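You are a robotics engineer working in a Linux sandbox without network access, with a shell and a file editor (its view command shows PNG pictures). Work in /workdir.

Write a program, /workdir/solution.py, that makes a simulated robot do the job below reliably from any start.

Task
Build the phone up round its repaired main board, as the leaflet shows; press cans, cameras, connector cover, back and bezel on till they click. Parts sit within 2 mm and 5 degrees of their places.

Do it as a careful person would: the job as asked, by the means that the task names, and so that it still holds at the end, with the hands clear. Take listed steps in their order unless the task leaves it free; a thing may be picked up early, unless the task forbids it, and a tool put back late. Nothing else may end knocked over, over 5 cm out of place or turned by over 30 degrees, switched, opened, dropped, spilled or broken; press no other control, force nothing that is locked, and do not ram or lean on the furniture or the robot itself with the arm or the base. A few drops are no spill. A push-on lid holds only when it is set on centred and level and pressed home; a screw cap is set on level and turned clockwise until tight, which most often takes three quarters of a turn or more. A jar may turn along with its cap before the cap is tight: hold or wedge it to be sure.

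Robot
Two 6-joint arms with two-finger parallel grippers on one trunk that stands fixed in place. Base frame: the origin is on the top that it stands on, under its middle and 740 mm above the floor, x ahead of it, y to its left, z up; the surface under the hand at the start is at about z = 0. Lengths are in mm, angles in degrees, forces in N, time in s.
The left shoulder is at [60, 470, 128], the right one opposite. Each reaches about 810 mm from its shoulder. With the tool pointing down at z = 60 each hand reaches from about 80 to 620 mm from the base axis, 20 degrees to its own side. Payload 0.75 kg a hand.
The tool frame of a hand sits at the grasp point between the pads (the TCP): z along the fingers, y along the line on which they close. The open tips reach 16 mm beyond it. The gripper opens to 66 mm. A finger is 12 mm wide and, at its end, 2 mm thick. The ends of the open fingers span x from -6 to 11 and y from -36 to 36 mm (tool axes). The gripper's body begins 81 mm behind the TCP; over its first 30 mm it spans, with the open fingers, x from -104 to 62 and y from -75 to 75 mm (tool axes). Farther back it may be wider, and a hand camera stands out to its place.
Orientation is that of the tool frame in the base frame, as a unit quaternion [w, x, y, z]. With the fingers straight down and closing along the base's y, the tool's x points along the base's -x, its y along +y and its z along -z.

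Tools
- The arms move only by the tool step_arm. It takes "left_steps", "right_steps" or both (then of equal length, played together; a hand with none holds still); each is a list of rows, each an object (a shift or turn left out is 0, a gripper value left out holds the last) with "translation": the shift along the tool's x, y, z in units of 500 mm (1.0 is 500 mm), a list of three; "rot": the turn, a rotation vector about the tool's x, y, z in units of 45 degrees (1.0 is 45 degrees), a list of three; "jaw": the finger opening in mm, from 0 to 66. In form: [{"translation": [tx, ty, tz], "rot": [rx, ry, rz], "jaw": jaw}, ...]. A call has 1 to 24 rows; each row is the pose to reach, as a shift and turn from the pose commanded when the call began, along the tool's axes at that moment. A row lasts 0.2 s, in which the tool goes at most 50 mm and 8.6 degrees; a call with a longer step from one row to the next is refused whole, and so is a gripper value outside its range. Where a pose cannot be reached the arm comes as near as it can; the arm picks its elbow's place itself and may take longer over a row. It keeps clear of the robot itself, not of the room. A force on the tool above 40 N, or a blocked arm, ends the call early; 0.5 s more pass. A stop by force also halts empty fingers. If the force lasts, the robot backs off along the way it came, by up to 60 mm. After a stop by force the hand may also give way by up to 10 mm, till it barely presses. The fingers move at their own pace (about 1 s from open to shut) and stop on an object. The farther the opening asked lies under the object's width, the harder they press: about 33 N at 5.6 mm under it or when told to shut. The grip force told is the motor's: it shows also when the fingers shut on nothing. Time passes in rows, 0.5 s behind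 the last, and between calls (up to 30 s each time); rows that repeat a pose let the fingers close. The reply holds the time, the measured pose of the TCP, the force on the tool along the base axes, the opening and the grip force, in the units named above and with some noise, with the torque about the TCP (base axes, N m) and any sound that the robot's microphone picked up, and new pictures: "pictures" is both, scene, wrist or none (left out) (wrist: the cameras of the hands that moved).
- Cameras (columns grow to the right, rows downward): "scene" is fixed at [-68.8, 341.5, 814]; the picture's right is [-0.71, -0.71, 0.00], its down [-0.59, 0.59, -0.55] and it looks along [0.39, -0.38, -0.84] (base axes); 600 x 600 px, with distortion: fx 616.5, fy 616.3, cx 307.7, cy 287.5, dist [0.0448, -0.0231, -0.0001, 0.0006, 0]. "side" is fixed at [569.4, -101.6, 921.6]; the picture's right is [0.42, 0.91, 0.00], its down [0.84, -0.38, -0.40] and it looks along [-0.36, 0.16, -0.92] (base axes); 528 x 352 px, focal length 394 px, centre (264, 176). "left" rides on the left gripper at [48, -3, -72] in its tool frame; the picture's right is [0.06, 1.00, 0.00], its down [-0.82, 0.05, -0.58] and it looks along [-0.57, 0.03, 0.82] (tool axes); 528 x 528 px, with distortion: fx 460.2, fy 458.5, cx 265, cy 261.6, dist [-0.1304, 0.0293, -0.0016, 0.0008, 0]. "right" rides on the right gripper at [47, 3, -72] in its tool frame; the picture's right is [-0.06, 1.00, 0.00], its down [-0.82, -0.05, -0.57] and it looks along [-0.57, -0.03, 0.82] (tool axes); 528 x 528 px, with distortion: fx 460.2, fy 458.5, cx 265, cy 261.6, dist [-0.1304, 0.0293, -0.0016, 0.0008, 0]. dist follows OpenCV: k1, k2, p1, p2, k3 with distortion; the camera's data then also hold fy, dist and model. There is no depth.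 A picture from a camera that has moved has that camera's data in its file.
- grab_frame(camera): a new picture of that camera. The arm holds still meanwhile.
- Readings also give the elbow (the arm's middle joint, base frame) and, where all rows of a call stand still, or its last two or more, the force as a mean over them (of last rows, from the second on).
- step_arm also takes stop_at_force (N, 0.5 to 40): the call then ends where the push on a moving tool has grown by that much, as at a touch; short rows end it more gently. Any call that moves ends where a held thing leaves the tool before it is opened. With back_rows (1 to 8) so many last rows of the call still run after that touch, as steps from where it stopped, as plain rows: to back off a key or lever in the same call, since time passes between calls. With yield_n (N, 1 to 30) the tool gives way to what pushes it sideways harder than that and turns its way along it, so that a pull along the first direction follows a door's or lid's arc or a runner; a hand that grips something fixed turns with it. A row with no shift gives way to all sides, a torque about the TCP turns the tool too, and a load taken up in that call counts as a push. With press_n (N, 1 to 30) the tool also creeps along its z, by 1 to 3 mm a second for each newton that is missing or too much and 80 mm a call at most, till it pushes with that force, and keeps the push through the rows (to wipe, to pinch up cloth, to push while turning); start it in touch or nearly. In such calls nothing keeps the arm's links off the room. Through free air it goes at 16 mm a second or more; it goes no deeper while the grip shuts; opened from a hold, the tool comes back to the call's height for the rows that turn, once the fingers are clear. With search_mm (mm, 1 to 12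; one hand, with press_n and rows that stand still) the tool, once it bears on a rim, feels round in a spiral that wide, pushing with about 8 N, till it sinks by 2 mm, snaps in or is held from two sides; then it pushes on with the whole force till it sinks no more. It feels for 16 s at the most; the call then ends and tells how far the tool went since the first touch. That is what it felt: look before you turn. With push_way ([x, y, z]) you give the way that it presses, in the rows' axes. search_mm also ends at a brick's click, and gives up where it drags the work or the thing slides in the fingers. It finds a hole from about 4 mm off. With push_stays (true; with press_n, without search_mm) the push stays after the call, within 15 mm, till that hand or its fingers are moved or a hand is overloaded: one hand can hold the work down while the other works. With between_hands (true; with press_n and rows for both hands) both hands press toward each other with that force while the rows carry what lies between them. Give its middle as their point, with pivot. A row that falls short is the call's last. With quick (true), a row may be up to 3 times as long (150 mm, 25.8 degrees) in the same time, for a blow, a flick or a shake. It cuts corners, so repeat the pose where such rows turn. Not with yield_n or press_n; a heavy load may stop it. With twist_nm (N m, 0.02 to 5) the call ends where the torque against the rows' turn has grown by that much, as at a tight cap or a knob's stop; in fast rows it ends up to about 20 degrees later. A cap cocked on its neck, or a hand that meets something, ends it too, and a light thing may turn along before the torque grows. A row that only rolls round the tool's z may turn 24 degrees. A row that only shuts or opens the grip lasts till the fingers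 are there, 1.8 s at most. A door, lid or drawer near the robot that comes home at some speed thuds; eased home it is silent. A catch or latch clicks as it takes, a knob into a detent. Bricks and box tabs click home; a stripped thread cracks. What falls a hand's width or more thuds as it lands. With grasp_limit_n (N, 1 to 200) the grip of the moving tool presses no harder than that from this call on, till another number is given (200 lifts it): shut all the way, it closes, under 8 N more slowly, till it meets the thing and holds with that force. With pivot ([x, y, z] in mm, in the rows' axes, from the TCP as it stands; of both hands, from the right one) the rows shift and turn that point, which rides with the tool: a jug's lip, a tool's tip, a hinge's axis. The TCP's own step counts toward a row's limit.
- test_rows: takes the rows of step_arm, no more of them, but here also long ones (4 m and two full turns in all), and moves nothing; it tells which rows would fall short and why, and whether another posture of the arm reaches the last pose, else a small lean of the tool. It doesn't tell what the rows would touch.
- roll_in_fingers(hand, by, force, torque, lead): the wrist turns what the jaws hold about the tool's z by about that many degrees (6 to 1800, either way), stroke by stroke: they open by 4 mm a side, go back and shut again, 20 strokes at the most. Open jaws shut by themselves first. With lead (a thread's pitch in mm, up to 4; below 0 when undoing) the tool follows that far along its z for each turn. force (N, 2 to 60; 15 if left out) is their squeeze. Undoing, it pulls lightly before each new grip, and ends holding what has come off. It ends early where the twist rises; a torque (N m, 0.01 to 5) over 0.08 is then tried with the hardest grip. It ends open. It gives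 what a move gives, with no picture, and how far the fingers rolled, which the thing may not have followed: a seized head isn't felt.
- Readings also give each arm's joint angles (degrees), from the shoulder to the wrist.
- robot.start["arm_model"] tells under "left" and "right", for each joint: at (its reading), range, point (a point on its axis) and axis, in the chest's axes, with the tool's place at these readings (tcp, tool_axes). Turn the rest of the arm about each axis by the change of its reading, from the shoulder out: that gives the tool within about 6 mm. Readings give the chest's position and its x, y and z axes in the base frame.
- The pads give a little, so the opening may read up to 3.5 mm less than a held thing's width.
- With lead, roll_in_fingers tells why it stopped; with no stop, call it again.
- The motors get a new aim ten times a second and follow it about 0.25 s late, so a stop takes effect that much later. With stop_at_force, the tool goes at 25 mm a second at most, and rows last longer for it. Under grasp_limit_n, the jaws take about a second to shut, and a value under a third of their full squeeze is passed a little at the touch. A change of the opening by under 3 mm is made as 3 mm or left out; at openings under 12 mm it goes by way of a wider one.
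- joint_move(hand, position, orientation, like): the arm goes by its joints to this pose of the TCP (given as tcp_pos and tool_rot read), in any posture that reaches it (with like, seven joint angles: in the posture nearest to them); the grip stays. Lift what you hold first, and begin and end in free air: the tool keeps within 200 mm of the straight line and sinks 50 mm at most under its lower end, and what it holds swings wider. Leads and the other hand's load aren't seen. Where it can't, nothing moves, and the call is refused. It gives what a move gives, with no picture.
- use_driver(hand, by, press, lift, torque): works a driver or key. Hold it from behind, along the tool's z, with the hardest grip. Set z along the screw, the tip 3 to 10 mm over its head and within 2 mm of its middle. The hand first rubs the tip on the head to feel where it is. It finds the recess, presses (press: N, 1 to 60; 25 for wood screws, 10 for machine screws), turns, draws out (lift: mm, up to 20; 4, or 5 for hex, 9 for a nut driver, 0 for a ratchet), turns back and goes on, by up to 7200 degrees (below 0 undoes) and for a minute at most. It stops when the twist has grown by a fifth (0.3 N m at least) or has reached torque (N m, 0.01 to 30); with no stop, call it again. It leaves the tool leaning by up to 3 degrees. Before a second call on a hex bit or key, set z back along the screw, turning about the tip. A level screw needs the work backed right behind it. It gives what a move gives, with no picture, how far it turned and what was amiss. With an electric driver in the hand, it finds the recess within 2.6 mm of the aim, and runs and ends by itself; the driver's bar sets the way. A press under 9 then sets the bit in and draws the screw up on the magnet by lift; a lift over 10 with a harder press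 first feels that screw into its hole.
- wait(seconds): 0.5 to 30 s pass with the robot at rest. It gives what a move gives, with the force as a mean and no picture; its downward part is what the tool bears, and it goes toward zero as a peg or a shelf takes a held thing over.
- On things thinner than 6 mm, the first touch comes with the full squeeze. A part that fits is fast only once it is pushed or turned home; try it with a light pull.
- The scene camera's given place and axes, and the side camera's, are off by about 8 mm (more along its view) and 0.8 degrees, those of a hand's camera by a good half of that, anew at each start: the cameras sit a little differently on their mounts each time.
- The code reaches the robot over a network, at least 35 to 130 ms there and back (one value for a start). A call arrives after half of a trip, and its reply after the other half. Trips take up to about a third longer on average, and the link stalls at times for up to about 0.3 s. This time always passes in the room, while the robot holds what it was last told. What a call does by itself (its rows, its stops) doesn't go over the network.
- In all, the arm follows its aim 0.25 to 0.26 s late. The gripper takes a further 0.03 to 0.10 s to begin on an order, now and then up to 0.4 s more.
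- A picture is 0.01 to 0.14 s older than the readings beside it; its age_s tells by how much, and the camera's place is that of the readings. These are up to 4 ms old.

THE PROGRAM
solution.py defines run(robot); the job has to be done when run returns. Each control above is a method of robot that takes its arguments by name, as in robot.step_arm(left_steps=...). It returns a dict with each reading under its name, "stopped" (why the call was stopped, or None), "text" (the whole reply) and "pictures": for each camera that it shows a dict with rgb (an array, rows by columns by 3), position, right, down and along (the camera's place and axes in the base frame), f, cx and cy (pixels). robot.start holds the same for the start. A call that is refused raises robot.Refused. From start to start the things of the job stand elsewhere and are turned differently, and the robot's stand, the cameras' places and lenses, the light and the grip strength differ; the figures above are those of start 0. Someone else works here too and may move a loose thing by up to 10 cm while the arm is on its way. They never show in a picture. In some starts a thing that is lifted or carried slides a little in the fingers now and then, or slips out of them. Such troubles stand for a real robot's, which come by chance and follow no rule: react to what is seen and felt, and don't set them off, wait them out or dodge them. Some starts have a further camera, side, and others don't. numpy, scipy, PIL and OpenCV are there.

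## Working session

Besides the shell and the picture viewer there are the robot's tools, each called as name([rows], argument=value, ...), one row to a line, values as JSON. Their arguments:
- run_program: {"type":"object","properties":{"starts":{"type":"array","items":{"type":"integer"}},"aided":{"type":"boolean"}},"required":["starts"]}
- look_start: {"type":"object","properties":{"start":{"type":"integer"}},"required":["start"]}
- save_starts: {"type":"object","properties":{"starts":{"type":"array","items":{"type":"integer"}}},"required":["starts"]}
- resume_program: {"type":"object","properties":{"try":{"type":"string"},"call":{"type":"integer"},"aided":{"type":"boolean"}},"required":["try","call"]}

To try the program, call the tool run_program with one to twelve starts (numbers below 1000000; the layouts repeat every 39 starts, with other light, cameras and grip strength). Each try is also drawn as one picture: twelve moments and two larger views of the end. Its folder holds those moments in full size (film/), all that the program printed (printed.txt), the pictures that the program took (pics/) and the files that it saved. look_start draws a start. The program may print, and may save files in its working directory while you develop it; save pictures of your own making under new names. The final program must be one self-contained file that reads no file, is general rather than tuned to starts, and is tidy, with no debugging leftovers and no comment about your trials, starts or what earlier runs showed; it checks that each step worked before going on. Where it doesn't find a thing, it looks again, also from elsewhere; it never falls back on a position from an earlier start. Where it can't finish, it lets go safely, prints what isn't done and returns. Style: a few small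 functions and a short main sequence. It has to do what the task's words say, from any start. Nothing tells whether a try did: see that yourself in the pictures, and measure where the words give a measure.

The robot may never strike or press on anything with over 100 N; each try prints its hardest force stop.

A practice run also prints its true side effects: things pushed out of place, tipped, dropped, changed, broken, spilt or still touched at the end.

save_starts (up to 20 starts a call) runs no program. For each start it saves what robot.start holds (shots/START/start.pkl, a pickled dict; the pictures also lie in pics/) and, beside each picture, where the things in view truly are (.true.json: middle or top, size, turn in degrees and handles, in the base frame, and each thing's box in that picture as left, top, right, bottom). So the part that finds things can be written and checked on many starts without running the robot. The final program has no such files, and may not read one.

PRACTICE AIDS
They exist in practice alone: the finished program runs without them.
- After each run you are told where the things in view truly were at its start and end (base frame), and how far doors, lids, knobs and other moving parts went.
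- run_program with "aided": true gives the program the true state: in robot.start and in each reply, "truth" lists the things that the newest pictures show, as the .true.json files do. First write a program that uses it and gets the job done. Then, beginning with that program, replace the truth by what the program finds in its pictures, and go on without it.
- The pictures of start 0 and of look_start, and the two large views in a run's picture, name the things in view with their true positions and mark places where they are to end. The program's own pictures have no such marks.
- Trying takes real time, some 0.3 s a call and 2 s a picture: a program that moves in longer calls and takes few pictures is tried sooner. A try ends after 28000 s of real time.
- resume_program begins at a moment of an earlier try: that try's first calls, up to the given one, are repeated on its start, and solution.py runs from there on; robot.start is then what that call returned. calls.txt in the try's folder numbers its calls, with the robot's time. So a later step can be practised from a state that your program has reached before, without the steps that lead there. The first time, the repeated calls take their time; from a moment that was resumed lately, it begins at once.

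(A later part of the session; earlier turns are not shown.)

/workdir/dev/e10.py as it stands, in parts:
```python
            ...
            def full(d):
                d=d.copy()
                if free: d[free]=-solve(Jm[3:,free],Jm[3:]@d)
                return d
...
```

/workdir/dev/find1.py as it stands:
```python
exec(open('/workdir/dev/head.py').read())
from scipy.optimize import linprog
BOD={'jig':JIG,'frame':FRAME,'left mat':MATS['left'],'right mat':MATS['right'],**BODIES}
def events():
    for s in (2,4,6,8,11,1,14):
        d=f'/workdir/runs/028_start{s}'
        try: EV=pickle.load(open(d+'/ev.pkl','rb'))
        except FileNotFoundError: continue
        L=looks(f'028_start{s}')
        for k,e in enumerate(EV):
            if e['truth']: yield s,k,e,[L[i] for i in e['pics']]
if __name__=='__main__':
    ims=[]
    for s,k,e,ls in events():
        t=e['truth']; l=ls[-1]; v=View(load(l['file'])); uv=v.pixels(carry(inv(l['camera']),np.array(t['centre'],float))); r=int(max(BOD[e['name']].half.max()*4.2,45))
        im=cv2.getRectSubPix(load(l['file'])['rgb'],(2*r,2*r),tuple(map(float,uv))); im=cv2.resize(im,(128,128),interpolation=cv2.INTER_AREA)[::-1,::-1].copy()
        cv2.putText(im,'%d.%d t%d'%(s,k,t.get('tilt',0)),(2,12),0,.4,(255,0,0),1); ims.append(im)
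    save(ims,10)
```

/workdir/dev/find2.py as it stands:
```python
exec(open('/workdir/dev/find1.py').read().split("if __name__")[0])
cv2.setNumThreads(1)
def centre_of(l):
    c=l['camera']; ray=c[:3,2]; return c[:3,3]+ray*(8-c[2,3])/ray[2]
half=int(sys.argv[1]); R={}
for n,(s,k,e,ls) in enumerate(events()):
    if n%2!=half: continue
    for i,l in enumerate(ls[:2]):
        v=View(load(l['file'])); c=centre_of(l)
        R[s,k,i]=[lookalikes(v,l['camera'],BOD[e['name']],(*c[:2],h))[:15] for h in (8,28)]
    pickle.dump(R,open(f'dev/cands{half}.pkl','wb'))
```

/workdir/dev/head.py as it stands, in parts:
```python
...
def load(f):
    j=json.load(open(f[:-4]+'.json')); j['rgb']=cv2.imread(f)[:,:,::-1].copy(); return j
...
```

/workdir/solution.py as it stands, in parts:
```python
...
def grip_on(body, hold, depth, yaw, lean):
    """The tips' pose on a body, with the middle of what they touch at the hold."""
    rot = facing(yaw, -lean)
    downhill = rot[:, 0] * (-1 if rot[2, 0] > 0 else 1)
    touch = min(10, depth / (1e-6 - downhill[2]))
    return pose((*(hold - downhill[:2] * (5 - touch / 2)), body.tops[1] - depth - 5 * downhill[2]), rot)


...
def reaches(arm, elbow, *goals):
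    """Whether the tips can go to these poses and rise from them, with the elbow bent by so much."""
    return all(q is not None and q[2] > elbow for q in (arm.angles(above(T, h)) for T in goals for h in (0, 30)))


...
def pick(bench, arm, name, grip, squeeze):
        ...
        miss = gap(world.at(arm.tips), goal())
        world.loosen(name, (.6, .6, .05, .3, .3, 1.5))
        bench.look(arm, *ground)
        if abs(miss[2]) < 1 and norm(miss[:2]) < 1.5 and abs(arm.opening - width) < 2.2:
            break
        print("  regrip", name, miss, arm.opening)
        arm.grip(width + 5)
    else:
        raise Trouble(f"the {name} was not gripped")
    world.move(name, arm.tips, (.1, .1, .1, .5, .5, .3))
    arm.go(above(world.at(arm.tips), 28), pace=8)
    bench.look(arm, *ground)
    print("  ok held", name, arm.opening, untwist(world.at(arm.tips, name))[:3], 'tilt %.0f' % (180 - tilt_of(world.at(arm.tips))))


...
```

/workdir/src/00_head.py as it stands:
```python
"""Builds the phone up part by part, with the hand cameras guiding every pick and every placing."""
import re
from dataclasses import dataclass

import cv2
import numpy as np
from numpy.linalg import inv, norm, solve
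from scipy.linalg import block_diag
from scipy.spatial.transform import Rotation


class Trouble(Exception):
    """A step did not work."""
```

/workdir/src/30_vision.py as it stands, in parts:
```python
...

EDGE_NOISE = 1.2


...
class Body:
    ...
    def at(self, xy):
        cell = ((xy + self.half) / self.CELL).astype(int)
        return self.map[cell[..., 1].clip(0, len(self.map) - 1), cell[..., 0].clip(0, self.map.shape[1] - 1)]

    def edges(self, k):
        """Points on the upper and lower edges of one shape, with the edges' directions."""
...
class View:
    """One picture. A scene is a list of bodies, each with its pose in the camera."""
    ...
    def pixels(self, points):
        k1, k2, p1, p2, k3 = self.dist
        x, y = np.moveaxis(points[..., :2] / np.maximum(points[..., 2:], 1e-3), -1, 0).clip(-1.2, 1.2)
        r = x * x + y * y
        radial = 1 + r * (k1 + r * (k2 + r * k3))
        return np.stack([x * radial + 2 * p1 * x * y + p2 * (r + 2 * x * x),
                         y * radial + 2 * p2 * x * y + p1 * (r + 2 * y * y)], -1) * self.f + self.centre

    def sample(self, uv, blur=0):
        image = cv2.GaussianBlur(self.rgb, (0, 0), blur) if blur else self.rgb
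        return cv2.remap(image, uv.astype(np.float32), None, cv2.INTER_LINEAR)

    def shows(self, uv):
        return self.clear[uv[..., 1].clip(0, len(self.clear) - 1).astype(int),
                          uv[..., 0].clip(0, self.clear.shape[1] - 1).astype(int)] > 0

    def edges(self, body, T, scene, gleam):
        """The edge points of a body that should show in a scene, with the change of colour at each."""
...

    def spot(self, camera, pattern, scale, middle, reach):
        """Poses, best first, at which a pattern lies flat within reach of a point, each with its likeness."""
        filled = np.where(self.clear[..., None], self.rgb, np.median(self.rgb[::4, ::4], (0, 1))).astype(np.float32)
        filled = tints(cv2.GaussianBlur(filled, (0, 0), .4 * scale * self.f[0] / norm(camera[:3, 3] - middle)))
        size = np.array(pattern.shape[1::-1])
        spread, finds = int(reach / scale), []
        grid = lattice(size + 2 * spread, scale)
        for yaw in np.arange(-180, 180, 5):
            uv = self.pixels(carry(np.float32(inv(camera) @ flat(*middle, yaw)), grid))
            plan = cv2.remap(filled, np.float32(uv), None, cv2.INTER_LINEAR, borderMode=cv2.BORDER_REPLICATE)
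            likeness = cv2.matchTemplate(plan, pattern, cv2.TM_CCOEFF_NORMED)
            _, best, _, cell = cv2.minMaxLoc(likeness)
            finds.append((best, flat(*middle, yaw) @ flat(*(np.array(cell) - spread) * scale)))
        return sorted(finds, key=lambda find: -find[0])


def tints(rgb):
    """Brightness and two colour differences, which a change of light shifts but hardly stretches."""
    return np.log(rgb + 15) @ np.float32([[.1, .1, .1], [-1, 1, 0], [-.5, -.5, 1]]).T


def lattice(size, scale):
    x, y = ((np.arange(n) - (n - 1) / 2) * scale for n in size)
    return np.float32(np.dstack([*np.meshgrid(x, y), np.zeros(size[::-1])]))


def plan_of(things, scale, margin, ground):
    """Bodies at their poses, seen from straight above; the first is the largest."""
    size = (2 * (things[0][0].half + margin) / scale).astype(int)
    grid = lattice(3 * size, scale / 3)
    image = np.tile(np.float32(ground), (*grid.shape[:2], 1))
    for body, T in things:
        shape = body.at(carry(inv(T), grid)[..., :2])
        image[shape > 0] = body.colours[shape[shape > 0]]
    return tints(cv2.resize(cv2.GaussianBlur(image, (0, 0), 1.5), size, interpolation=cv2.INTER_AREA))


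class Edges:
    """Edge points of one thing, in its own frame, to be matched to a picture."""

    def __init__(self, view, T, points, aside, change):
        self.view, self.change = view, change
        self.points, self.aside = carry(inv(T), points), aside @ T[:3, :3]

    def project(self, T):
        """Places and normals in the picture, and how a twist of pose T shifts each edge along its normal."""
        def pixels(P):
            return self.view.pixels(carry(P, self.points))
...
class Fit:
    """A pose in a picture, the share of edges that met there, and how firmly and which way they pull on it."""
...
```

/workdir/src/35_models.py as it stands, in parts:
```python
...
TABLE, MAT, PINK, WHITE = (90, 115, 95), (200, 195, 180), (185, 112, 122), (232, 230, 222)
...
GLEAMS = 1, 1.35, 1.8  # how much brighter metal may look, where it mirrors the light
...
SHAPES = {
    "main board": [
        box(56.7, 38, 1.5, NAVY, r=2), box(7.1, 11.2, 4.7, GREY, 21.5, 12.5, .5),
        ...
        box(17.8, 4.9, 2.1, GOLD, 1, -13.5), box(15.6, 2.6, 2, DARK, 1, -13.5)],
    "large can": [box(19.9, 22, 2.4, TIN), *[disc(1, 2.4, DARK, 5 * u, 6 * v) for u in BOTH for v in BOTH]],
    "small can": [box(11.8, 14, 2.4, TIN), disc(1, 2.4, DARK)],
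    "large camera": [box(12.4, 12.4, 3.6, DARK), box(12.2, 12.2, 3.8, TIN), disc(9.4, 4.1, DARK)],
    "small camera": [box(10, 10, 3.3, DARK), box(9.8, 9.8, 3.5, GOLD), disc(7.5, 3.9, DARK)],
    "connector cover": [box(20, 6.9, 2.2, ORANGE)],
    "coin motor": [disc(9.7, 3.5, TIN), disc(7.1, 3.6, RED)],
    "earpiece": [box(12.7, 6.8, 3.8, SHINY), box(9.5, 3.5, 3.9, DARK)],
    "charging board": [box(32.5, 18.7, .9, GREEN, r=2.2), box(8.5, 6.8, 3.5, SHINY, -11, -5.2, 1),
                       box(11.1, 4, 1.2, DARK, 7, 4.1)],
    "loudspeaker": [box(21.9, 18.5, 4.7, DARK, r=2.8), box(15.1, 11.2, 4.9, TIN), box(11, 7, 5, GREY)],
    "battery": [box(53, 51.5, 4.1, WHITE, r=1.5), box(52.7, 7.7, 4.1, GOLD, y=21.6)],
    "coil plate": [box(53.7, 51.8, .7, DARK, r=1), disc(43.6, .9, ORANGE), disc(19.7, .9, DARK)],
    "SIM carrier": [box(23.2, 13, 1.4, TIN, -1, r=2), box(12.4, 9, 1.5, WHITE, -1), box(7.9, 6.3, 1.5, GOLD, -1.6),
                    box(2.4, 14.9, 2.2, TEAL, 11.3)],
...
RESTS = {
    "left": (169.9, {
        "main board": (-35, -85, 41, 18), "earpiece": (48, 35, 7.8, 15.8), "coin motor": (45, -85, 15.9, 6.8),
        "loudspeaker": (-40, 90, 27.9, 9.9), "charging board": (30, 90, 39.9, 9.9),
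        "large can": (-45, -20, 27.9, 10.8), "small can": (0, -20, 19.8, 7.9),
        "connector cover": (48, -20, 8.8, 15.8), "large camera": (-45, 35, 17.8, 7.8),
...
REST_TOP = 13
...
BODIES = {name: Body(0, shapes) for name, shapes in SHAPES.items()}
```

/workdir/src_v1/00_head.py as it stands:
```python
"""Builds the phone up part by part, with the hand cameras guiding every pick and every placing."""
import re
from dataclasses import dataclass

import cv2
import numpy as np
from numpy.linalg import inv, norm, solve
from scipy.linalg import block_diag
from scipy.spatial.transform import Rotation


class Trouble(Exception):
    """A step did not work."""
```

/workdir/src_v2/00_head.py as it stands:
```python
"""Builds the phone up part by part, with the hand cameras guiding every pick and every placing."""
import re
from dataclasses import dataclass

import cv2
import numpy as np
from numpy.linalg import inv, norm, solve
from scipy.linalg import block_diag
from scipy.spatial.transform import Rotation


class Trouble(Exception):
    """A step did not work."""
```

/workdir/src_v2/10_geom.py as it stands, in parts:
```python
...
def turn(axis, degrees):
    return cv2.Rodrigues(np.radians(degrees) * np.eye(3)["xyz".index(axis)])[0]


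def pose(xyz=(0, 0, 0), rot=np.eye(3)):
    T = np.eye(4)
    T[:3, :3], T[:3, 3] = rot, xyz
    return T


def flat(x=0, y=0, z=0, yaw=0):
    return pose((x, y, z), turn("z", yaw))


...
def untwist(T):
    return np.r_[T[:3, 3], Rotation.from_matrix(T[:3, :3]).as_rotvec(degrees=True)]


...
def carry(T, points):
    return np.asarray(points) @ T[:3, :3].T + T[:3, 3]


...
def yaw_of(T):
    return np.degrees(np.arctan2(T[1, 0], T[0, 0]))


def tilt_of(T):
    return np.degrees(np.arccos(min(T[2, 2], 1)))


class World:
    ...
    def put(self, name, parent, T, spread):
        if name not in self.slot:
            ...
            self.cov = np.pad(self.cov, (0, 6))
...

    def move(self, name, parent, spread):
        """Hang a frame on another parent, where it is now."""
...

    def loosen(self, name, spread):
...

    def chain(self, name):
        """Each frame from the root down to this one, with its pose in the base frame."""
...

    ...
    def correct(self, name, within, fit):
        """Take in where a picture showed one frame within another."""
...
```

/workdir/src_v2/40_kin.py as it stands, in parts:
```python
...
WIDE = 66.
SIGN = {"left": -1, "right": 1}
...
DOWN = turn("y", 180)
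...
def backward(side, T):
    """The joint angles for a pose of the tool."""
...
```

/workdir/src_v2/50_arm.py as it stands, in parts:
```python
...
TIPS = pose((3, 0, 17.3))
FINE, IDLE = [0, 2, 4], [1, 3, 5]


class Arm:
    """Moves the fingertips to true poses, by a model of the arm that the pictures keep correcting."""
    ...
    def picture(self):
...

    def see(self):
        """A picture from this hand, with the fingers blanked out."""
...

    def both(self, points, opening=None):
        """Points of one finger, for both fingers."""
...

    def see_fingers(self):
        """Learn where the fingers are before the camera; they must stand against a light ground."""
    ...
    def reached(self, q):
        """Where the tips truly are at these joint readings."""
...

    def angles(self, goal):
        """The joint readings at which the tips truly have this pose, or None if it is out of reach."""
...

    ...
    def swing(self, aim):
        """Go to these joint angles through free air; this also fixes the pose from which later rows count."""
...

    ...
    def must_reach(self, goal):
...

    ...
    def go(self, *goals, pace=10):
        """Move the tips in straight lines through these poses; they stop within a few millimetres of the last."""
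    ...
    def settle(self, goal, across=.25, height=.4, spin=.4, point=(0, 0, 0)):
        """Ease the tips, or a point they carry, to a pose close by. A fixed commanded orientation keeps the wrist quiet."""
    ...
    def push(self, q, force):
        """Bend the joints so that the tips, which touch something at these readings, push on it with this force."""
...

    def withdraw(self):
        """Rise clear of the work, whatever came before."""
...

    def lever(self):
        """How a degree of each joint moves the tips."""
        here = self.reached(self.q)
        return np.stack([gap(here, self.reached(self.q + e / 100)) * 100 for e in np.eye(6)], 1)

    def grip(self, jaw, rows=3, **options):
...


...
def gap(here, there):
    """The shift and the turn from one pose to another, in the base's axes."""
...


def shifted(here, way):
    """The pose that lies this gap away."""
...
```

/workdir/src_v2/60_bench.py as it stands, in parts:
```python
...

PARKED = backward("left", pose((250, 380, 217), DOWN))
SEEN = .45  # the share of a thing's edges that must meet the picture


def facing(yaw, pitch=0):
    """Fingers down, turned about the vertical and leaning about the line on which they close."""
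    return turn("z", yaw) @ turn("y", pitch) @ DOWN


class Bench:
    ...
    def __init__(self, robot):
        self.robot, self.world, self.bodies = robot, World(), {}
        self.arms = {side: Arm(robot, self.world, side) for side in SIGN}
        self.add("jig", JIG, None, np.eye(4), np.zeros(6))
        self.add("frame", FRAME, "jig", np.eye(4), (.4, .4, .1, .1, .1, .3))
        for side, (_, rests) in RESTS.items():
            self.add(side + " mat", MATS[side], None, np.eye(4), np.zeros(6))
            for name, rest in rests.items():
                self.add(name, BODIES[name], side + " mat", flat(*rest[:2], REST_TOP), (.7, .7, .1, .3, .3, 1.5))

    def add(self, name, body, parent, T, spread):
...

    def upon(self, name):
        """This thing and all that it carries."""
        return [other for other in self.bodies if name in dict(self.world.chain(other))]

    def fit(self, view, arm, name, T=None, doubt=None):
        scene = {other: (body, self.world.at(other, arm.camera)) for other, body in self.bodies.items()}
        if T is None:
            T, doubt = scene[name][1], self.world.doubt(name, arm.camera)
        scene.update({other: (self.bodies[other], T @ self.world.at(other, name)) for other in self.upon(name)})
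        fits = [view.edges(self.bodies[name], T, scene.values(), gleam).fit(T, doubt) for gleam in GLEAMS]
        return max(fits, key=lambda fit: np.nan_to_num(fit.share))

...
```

```bash
cd /workdir && cp -r src src_v3 && python3 - <<'EOF'
import re
s=open('src/60_bench.py').read()
s=s.replace('''        self.arms = {side: Arm(robot, self.world, side) for side in SIGN}
''','''        self.arms = {side: Arm(robot, self.world, side) for side in SIGN}
        self.arm = self.arms["left"]  # the one at work
        self.fast = set()  # the parts that have been pushed home
''')
s=s.replace('''    def upon(self, name):''','''    def use(self, arm):
        """Work with this arm from now on, with the other out of its way."""
        if arm is not self.arm:
            self.arm.park()
        self.arm = arm
        return arm

    def nearest(self, point):
        return min(self.arms.values(), key=lambda arm: norm(arm.shoulder - point[:2]))

    def under(self, name):
        """The things on which this one rests, from the bottom up, and itself."""
        return [other for other, _ in self.world.chain(name)[1:]]

    def sunk(self, points, but):
        """How deep each point lies in the things on the bench, apart from one."""
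        depth = -points[:, 2]
        for name in self.bodies.keys() - self.upon(but):
            body, local = self.bodies[name], carry(inv(self.world.at(name)), points)
            depth = np.maximum(depth, body.tops[body.at(local[:, :2])] - local[:, 2])
        return depth

    def upon(self, name):''')
a=s.index('    def fit(self, view, arm, name'); 
s=s[:a]+'''    def fit(self, view, name, T=None, doubt=None):
        camera = self.arm.camera
        scene = {other: (body, self.world.at(other, camera)) for other, body in self.bodies.items()}
        if T is None:
            T, doubt = scene[name][1], self.world.doubt(name, camera)
        scene.update({other: (self.bodies[other], T @ self.world.at(other, name)) for other in self.upon(name)})
        fits = [view.edges(self.bodies[name], T, scene.values(), gleam).fit(T, doubt) for gleam in GLEAMS]
        return max(fits, key=lambda fit: np.nan_to_num(fit.share))

    def refit(self, view, name, rough, spread):
        """Fit a thing to a picture from a rough pose in the base frame."""
        first = self.fit(view, name, inv(self.world.at(self.arm.camera)) @ rough, np.diag(np.square(spread)))
        return self.fit(view, name, first.pose, np.diag(np.square(spread) / 16))

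    def look(self, *names):
        """Correct the poses of these things by a picture. Tells which of them were seen."""
        view, seen = self.arm.see(), []
        for name in names:
            fit = self.fit(view, name)
            if self.world.parent[name] == self.arm.tips and fit.share < .8:
                fit = self.follow_slide(view, name, fit)
            if fit.share > SEEN:
                self.world.correct(name, self.arm.camera, fit)
                seen.append(name)
        return seen

    def check(self, name, spread):
        """Make sure that a thing lies where it is thought to, within about this spread."""
        for below in self.under(name)[1:-1]:
            self.world.loosen(below, STIRRED)
        self.world.loosen(name, spread)
        if name not in self.look(*self.under(name)):
            raise Trouble(f"the {name} is not where it should be")

    def follow_slide(self, view, name, fit):
        """A held part may have slid down between the fingers."""
        camera, slide = self.arm.camera, np.array([.2, .2, 1.5, 2, 2, .5])
        slid = self.fit(view, name, self.world.at(name, camera), self.world.doubt(name, camera) + np.diag(slide ** 2))
        if slid.share > max(fit.share + .15, SEEN) and slid.move[2] < -.6:
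            self.world.loosen(name, slide)
            return slid
        return fit

    def pattern(self, name):
        return plan_of([(self.bodies[other], self.world.at(other, name)) for other in self.upon(name)])

    def overlook(self):
        """Rough places of the jig and the mats, from the scene camera."""
        view = View(self.robot.grab_frame(camera="scene")["pictures"]["scene"])
        for name, height in BASES.items():
            found = view.spot(view.given, self.pattern(name), (300, 0, height), 330)[0]
            self.world.put(name, None, found @ flat(z=-height), ROUGH)

    def views(self, point, distance):
        """Turn the camera on a point, from one side after another."""
        for yaw in np.array([55, 18, 88]) * SIGN[self.arm.side]:
            for pitch in 10, 0, -10, -20:
                rot = facing(yaw, pitch)
                q = self.arm.angles(pose(point - rot @ (np.array([-.33, 0, .94]) * distance - (-45, 0, 89)), rot))
                if q is not None:
                    self.arm.swing(q)
                    yield self.arm.see()
                    break

    def survey(self, name):
        """Find the jig or a mat with the hand's camera, from its rough place on."""
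        world, camera, height = self.world, self.arm.camera, BASES[name]
        for view in self.views(world.at(name)[:3, 3], 260):
            for found in view.spot(world.at(camera), self.pattern(name), carry(world.at(name), (0, 0, height)), 120)[:3]:
                fit = self.refit(view, name, found @ flat(z=-height), (5, 5, 10, 3, 3, 3))
                if fit.share > SEEN:
                    miss = untwist(inv(fit.pose) @ world.at(name, camera))
                    if miss @ solve(world.doubt(name, camera) + np.eye(6), miss) > 16:
                        world.put(name, None, flat(*found[:2, 3], 0, yaw_of(found)), ROUGH)
                    world.correct(name, camera, fit)
                    return
        raise Trouble(f"the {name} was not found")

    def get_to_know(self):
        """Find everything, and learn how each arm truly stands to it."""
        for arm in self.arms.values():
            arm.swing(PARKED)
        self.overlook()
        for side in "right", "left":
            arm = self.use(self.arms[side])
            self.survey(side + " mat")
            for jaw in 30, WIDE:
                arm.grip(jaw)
                arm.see_fingers()
            self.survey("jig")
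            self.check("frame", STIRRED)
'''
s=s.replace('''PARKED = backward("left", pose((250, 380, 217), DOWN))
SEEN = .45  # the share of a thing's edges that must meet the picture
''','''SEEN = .45  # the share of a thing's edges that must meet the picture
BASES = {"jig": 22, "left mat": 10, "right mat": 10}  # with the height of what shows of each
# Spreads of a pose: along x, y and z, then about them.
ROUGH = 40, 40, .3, .05, .05, 10
STIRRED = .2, .2, 0, 0, 0, .2
''')
open('src/60_bench.py','w').write(s)

s=open('src/50_arm.py').read()
s=s.replace('''FINE, IDLE = [0, 2, 4], [1, 3, 5]
''','''FINE, IDLE = [0, 2, 4], [1, 3, 5]
PARKED = backward("left", pose((250, 380, 217), DOWN))
''')
s=s.replace('''    def lever(self):''','''    def park(self):
        if self.aim is not PARKED:
            self.withdraw()
            self.swing(PARKED)

    def lever(self):''')
open('src/50_arm.py','w').write(s)

s=open('src/30_vision.py').read()
a=s.index('    def spot(self'); b=s.index('def tints')
s=s[:a]+'''    def spot(self, camera, pattern, middle, reach):
        """Poses, best first, at which a pattern lies flat within reach of a point."""
        filled = np.where(self.clear[..., None], self.rgb, np.median(self.rgb[::4, ::4], (0, 1))).astype(np.float32)
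        filled = tints(cv2.GaussianBlur(filled, (0, 0), .4 * PLAN_CELL * self.f[0] / norm(camera[:3, 3] - middle)))
        spread, finds = int(reach / PLAN_CELL), []
        grid = lattice(np.array(pattern.shape[1::-1]) + 2 * spread, PLAN_CELL)
        for yaw in np.arange(-180, 180, 5):
            uv = self.pixels(carry(np.float32(inv(camera) @ flat(*middle, yaw)), grid))
            plan = cv2.remap(filled, np.float32(uv), None, cv2.INTER_LINEAR, borderMode=cv2.BORDER_REPLICATE)
            _, best, _, cell = cv2.minMaxLoc(cv2.matchTemplate(plan, pattern, cv2.TM_CCOEFF_NORMED))
            finds.append((best, flat(*middle, yaw) @ flat(*(np.array(cell) - spread) * PLAN_CELL)))
        return best_first(finds)


def best_first(scored):
    return [item for _, item in sorted(scored, key=lambda pair: -pair[0])]


'''+s[b:]
a=s.index('def plan_of'); b=s.index('class Edges')
s=s[:a]+'''def plan_of(things):
    """Bodies at their poses on the table, seen from straight above; the first is the largest."""
    size = (2 * (things[0][0].half + 5) / PLAN_CELL).astype(int)
    grid = lattice(3 * size, PLAN_CELL / 3)
    image = np.tile(np.float32(TABLE), (*grid.shape[:2], 1))
    for body, T in things:
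        shape = body.at(carry(inv(T), grid)[..., :2])
        image[shape > 0] = body.colours[shape[shape > 0]]
    return tints(cv2.resize(cv2.GaussianBlur(image, (0, 0), 1.5), size, interpolation=cv2.INTER_AREA))


'''+s[b:]
s=s.replace("EDGE_NOISE = 1.2\n","EDGE_NOISE = 1.2  # pixels\nPLAN_CELL = 3\n")
open('src/30_vision.py','w').write(s)
EOF
cat dev/err0 dev/err1; python3 -c "
import pickle
print([len(pickle.load(open(f'/workdir/dev/cands{h}.pkl','rb'))) for h in (0,1)])"
```

```text
[18, 18]
```

```bash
cd /workdir && cat > src/70_parts.py <<'EOF'


# ---------------------------------------------------------------- choosing a grip


@dataclass
class Part:
    name: str
    host: str
    seat: tuple  # where its underside belongs on the host
    across: bool = False  # the fingers close along its x, else along its y
    clicks: bool = False
    slides: bool = False  # it goes in from the side
    hold: tuple = (0, 0)
    depth: float = 4  # how far below its top the fingers reach
    squeeze: float = 10

    @property
    def side(self):
        return "left" if self.name in RESTS["left"][1] else "right"

    @property
    def body(self):
        return BODIES[self.name]

    @property
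    def home(self):
        return self.host, pose(self.seat)

    @property
    def rest(self):
        return self.side + " mat", flat(*RESTS[self.side][1][self.name][:2], REST_TOP)


PARTS = [
    Part("main board", "frame", (0, 41.3, 25.1)),
    Part("large can", "main board", (1, 5, 1.5), clicks=True),
    Part("small can", "main board", (20, -4, 1.5), clicks=True),
    Part("large camera", "main board", (-19, 8.9, 1.6), clicks=True),
    Part("small camera", "main board", (-19, -8.1, 1.6), clicks=True),
    Part("connector cover", "main board", (1, -13.5, 1.5), across=True, clicks=True),
    Part("coin motor", "frame", (-17, -42.1, 25.1)),
    Part("earpiece", "frame", (0, 66.8, 25.1), across=True, hold=(0, -1)),
    Part("charging board", "frame", (12.1, -61, 25.1)),
    Part("loudspeaker", "frame", (-17.4, -61, 25.1)),
    Part("battery", "frame", (0, -6.4, 25.1), depth=6, squeeze=25),
    Part("coil plate", "battery", (0, 0, 4.1)),
    Part("SIM carrier", "frame", (19.3, -42.2, 25.1), slides=True, hold=(14.3, 0), depth=5.7),
    Part("back", "frame", (0, 0, 31.2), across=True, clicks=True),
    Part("bezel", "back", (-19, 41.8, 1), across=True, clicks=True)]
FINGER_SKIN = np.array([(x, y, -h) for h in (0, .7, 1.5, 3, 5, 8, 13, 20, 30)
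                        for x in np.linspace(-5.3 - .37 * h, 5.2 + .2 * h, 12)
                        for y in np.linspace(.1 * h - .2, 1.9 + .445 * h, 4)])
PALM = np.array([(x, y, -98) for x in (-107, 60) for y in (-75, 75)])


def above(T, height):
    return flat(z=height) @ T


def grip_on(body, hold, depth, yaw, lean):
    """The tips' pose on a body, with the middle of what they touch at the hold."""
    rot = facing(yaw, -lean)
    downhill = rot[:, 0] * (-1 if rot[2, 0] > 0 else 1)
    touch = min(10, depth / (1e-6 - downhill[2]))
    return pose((*(hold - downhill[:2] * (5 - touch / 2)), body.tops[1] - depth - 5 * downhill[2]), rot)


def width_in(body, grip):
    return body.shapes[0][2 + np.abs(grip[:2, 1]).argmax()]


def headroom(bench, arm, part, tips, openings):
    """How far this pose of the tips must be raised for the hand to clear all but the part."""
    skin = np.vstack([PALM, *(finger for opening in openings for finger in arm.both(FINGER_SKIN, opening))])
    return bench.sunk(carry(tips, skin), part.name).max()


def reaches(arm, elbow, *goals):
    """Whether the tips can go to these poses and rise from them, with the elbow bent by so much."""
    return all(q is not None and q[2] > elbow for q in (arm.angles(above(T, h)) for T in goals for h in (0, 30)))


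def try_grip(bench, arm, part, goal, hold, yaw, least):
    """The most upright grip of this kind that takes the part to a goal, and the depth that it lacks for want of room."""
    here, there = bench.world.at(part.name), bench.world.at(goal[0]) @ goal[1]
    for lean in range(least, 45, 4):
        grip = grip_on(part.body, hold, part.depth, yaw, lean)
        width = width_in(part.body, grip)
        if width < WIDE - 4 and reaches(arm, 50 - lean / 2, here @ grip, there @ grip):
            lack = max(headroom(bench, arm, part, here @ grip, (width, width + 3, min(width + 6, WIDE))), 0)
            return above(grip, lack), lack
    return None, np.inf


def choose_grip(bench, part):
    """An arm, a grip and where to take the part: its seat if that can be done, else its rest."""
    usual = 90 if part.across else 90 + 90 * SIGN[part.side]
    grip, lack = try_grip(bench, bench.arms[part.side], part, part.home, part.hold, usual, 20 * part.slides)
    if lack < .3:
        return bench.arms[part.side], grip, part.home
    choices, goals = [], [part.rest] if part.slides else [part.home, part.rest]
    for arm, goal, turned, aside in product(bench.arms.values(), goals, (0, 180, 90, 270), (0, -.5, .5)):
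        hold = aside * (part.body.half - 1) * turn("z", usual + turned)[:2, 0]
        grip, lack = try_grip(bench, arm, part, goal, hold, usual + turned, 0)
        if lack < part.depth - .5:
            fall = headroom(bench, arm, part, bench.world.at(goal[0]) @ goal[1] @ grip, [width_in(part.body, grip) + 2])
            cost = abs(aside) + max(fall, 1) / 3 + (180 - tilt_of(grip)) / 40 + 2 * (goal[0] != part.host) + turned / 900
            choices.append((min(part.depth - lack, 3) - cost, (arm, grip, goal)))
    if not choices:
        raise Trouble(f"the {part.name} cannot be gripped where it lies")
    return best_first(choices)[0]


# ---------------------------------------------------------------- picking, placing and pressing

CRUISE = 44
WALL = 31.75  # the frame's side with the SIM slot
# The way of the SIM carrier into its slot: how far out from its seat, and how far above it.
SLOT_WAY = [(30, 1), (27.5, .9), (26, .9), (24.5, .8), (23, .6), (22, .3),
            *((out, .2) for out in (20.5, 18.5, 16, 13.5, 11, 8.5, 6.5, 4.7))]


def travel(arm, goal):
    """Up, across and down to a pose; the hand turns the way that its wrist allows."""
    up, over = (above(T, max(CRUISE - T[2, 3], 0)) for T in (arm.world.at(arm.tips), goal))
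    halfway = pose((up + over)[:3, 3] / 2, arm.reached((arm.q + arm.must_reach(over)) / 2)[:3, :3])
    arm.go(up, halfway, over, goal, pace=20)


def rise(arm, height):
    arm.go(above(arm.world.at(arm.tips), height), pace=8)


def pick(bench, part, grip):
    world, arm, name = bench.world, bench.arm, part.name
    width = width_in(part.body, grip)

    def goal(height=0):
        return world.at(name) @ above(grip, height)
    arm.jaw = min(width + 6, WIDE)
    travel(arm, goal(30))
    bench.check(name, (1.5, 1.5, 0, 0, 0, 2.5))
    arm.go(goal(11))
    bench.check(name, (.4, .4, 0, 0, 0, 1))
    arm.settle(goal(part.depth + 1), .7, 1, 1)
    for _ in range(3):
        arm.settle(goal(), .6, .4, 1)
        world.loosen(name, (.3, .3, 0, 0, 0, .7))
        bench.look(*bench.under(name))
        arm.settle(goal(), .4, .25, 1)
        if pinch(bench, part, grip):
            world.move(name, arm.tips, (.1, .1, .1, .5, .5, .3))
            rise(arm, 28)
            bench.look(part.side + " mat", "jig", name)
            return
        arm.grip(width + 6)
    raise Trouble(f"the {name} was not gripped")


def pinch(bench, part, grip):
    """Shut the fingers on a part, which centres it between them. Tells whether they hold it as meant."""
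    world, arm, name = bench.world, bench.arm, part.name
    before, closing = world.at(arm.tips, name), np.abs(grip[:2, 1])
    arm.grip(0, 6, grasp_limit_n=part.squeeze)
    jolt, miss = (gap(T, world.at(arm.tips, name))[:3] for T in (before, grip))
    good = abs(miss[2]) < 1 and norm(miss[:2]) < 1.5 and abs(arm.opening - width_in(part.body, grip)) < 2.2
    world.loosen(name, (*(closing + .15 + np.abs(jolt[:2])), .05, .3, .3, 1.5))
    if good:
        world.correct(name, arm.tips, Fit(inv(grip), 1, None, np.diag([*100 * closing, 0, 0, 0, 4]), np.zeros(6)))
    bench.look(*bench.under(name))
    return good


def place(bench, part, host, seat):
    """Let the part go just above its seat, as low as the fingers have room for."""
    world, arm, name = bench.world, bench.arm, part.name
    ground, loose = bench.under(host), arm.opening + 3.3

    def goal(height):
        seated = world.at(host) @ seat @ world.at(arm.tips, name)
        return above(seated, max(headroom(bench, arm, part, seated, (loose - 3, loose)) + .5, 1.2) + height)
    travel(arm, goal(16))
    for below in ground[1:]:
        world.loosen(below, STIRRED)
    if not set(ground) & set(bench.look(*ground, name)):
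        raise Trouble(f"the {host} is not where it should be")
    arm.go(goal(7))
    for height, across, within in (1, .6, 1), (0, .25, .4), (0, .25, .4):
        bench.look(*ground, name)
        arm.settle(goal(height), across, within)
    arm.grip(loose)
    world.put(name, host, seat, np.zeros(6))
    rise(arm, 25)
    arm.grip(WIDE)
    bench.check(name, (1, 1, .7, 1.5, 1.5, 2.5))


def poke(arm, point):
    """The pose of the shut tips on this point: flat on it, unless the arm would be at full stretch."""
    out = point[:2] - arm.shoulder
    for lean in range(0, 41, 2):
        rot = facing(np.degrees(np.arctan2(out[1], out[0])), -lean)
        touch = pose(point - min(1 + .75 * lean, 4) * rot[:, 0], rot)
        if reaches(arm, 42 - 10 * (lean > 2), touch):
            break
    return touch


def press(bench, part):
    """Push on the part's middle, harder and harder, till it clicks."""
    world, arm, name = bench.world, bench.arm, part.name

    def touch(height):
        return above(poke(arm, carry(world.at(name), (0, 0, part.body.tops.max()))), height)
    arm.jaw, heard = WIDE, arm.clicks
    travel(arm, touch(22))
    bench.check(name, STIRRED)
    arm.go(touch(12))
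    bench.look(*bench.under(name))
    arm.grip(0, 6)
    arm.settle(touch(3), .7, 1, 2)
    arm.settle(touch(.7), .4, .4, 2)
    q = arm.q
    try:
        for force in range(4, 33, 4):
            arm.push(q, np.array([0, 0, -force]))
            if arm.clicks > heard or norm(arm.reply[arm.side + "_force"]) > 33:
                break
        arm.push(q, np.zeros(3))
        arm.go(touch(25), pace=8)
    finally:
        if arm.clicks > heard:
            bench.fast.add(name)
    arm.grip(WIDE)
    bench.check(name, (.5, .5, .7, 0, 0, .7))


def slide_in(bench, part):
    """Feed the SIM carrier into its slot, as far as the fingers can go along."""
    world, arm, name = bench.world, bench.arm, part.name

    def goal(out, up):
        return world.at("frame") @ flat(out, 0, up) @ pose(part.seat) @ world.at(arm.tips, name)
    travel(arm, goal(35, 20))
    bench.check("frame", STIRRED)
    bench.look(name)
    arm.go(goal(33, 4))
    bench.look("jig", "frame", name)
    try:
        for out, up in SLOT_WAY:
            arm.settle(goal(out, up), .4, .3, .8 if out > 27 else 9, carry(world.at(name, arm.tips), (-12.6, 0, 0)))
            world.loosen(name, (.05, .05, .05, .1, .3, .1))
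            world.loosen("frame", np.multiply((.1, .1, .05, .05, .05, .1), out < 25))
            showing = ["jig", "frame", name][:3 if out > 12 else 2]
            if showing[-1] not in bench.look(*showing) or offset(world, part)[0] > out + 2.5:
                raise Trouble("the SIM carrier does not go in")
    except Trouble:
        arm.go(goal(33, 1), pace=4)
        raise
    arm.grip(arm.opening + 6)
    world.move(name, "frame", np.zeros(6))
    arm.go(shifted(world.at(arm.tips), np.r_[8 * world.at("frame")[:3, 0], 0, 0, 0]))


def push_in(bench, part):
    """Push the SIM carrier on with the shut tips, till they are at the frame's side."""
    world, arm = bench.world, bench.arm
    rot = try_grip(bench, arm, part, part.home, part.hold, 180, 20)[0][:3, :3]

    def touch(out):
        return world.at("frame") @ pose((WALL + out + 5, part.seat[1], 23.5), rot)
    start = offset(world, part)[0] + 3
    if norm(gap(world.at(arm.tips), touch(start))[:3]) > 15:
        travel(arm, touch(start + 6))
    bench.check("frame", STIRRED)
    arm.grip(0, 5)
    for out in *np.arange(start, 1, -2), .3:
        arm.settle(touch(out), .5, .6, 9)
    arm.push(arm.must_reach(touch(0)), -2 * world.at("frame")[:3, 0])
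    left = untwist(world.at(arm.tips, "frame"))[0] - WALL - 5
    arm.go(touch(8), above(touch(12), 12))
    arm.grip(WIDE)
    world.put(part.name, "frame", flat(max(left, 0)) @ pose(part.seat), (.5, .3, .2, .3, .3, .5))
    if left < 1.5:
        bench.fast.add(part.name)
    bench.check("frame", STIRRED)
EOF
cat > src/80_main.py <<'EOF'


# ---------------------------------------------------------------- the job


def offset(world, part):
    """How far the part is from its seat."""
    return untwist(inv(pose(part.seat)) @ world.at(part.name, part.host))


def seated(world, part):
    """Whether the part lies in its place, or so that a push will take it there."""
    off = np.abs(offset(world, part))
    if part.slides:
        return (off < (20, 2, 2, 10, 10, 10)).all()
    return norm(off[:2]) < 1.6 and off[2] < (2.7 if part.clicks else 1.2) and off[3:].max() < (6 if part.clicks else 3.5)


def bring(bench, part):
    arm, grip, (host, seat) = choose_grip(bench, part)
    bench.use(arm)
    pick(bench, part, grip)
    if part.slides and host == part.host:
        slide_in(bench, part)
    else:
        place(bench, part, host, seat)


def install(bench, part):
    """Do whatever the part's place calls for, till it is where it belongs."""
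    for _ in range(10):
        try:
            if not seated(bench.world, part):
                bring(bench, part)
            elif part.name in bench.fast or not (part.clicks or part.slides):
                return
            elif part.slides:
                bench.use(bench.arms[part.side])
                push_in(bench, part)
            else:
                bench.use(bench.nearest(bench.world.at(part.name)[:3, 3]))
                press(bench, part)
        except Trouble as trouble:
            print(f"{part.name}: {trouble}")
            take_stock(bench, part)
    raise Trouble(f"the {part.name} will not go in")
EOF
python3 -c "
import pickle
print([len(pickle.load(open(f'/workdir/dev/cands{h}.pkl','rb'))) for h in (0,1)])"
```

```text
[26, 30]
```

```bash
cd /workdir && pkill -f find2.py; cat > src/65_find.py <<'EOF'


# ---------------------------------------------------------------- looking for a part that has got away


def grain(plan):
    """How strong the edge at each cell is and which way it runs, whichever of its sides is the lighter."""
    dx, dy = (cv2.Sobel(np.sqrt(plan), -1, *axis) / 8 for axis in ((1, 0), (0, 1)))
    return np.dstack([(dx * dx - dy * dy).sum(2), (2 * dx * dy).sum(2)]) / (dx * dx + dy * dy + .07).sum(2)[..., None]


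def lookalikes(view, camera, body, middle):
    """Flat poses round a point at which the picture has a body's edges and colours, each with its likeness."""
    cell = np.clip(body.half.min() / 12, .55, 2)
    size = fft.next_fast_len(int((220 + 2 * norm(body.half)) / cell), True)
    grid = lattice(np.full(2, size), cell) + np.float32(middle)
    stamp = lattice(np.full(2, 2 * int(norm(body.half) / cell) + 1), cell)
    uv = view.pixels(carry(inv(camera), grid))
    plan = view.sample(uv, cell)

    def spectrum(*layers):
        return fft.rfft2(np.float32(np.dstack(layers)).transpose(2, 0, 1), (size, size))
    picture = spectrum(grain(plan) * view.shows(uv)[..., None], tints(plan), np.square(tints(plan)).sum(2))
    likeness = []
    for yaw in range(0, 360, 6):
        shape = body.at(carry(flat(yaw=-yaw), stamp)[..., :2])
        painted = cv2.GaussianBlur(np.float32(np.where(shape[..., None], body.colours[shape], TABLE)), (0, 0), .8)
        lines, colours, area = grain(painted), tints(painted), (shape[..., None] > 0) / (shape > 0).sum()
        both = picture * spectrum(lines / norm(lines, axis=2).sum(), -2 * colours * area, area).conj()
        unlike = fft.irfft2(both[2:].sum(0), (size, size)) + (np.square(colours) * area).sum()
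        likeness.append(fft.irfft2(both[:2].sum(0), (size, size)) - .5 * np.sqrt(unlike.clip(0)))
    likeness = np.float32(likeness)[:, :-len(stamp), :-len(stamp)]
    best, grid = likeness.max(0), grid[len(stamp) // 2:, len(stamp) // 2:]
    return [(best[i, j], flat(*grid[i, j], 6 * likeness[:, i, j].argmax()))
            for i, j in np.argwhere(best == cv2.dilate(best, np.ones((13, 13))))]
EOF
python3 - <<'EOF'
s=open('/workdir/src/00_head.py').read()
s=s.replace("from dataclasses import dataclass\n","from dataclasses import dataclass\nfrom itertools import product\n")
s=s.replace("from scipy.linalg import block_diag\n","from scipy import fft\nfrom scipy.linalg import block_diag\nfrom scipy.optimize import linprog\n")
open('/workdir/src/00_head.py','w').write(s)
s=open('/workdir/dev/find2.py').read()
s=s.replace("lookalikes(v,l['camera'],BOD[e['name']],(*c[:2],h))[:15]","sorted(lookalikes(v,l['camera'],BOD[e['name']],(*c[:2],h)),key=lambda f:-f[0])[:15]")
open('/workdir/dev/find2.py','w').write(s)
EOF
time (OMP_NUM_THREADS=1 timeout 500 python3 dev/find2.py 0 & OMP_NUM_THREADS=1 timeout 500 python3 dev/find2.py 1; wait); python3 -c "
import pickle
print([len(pickle.load(open(f'/workdir/dev/cands{h}.pkl','rb'))) for h in (0,1)])"
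```

```text
[76, 74]
real	1m8.200s
user	2m3.650s
sys	0m7.409s
```

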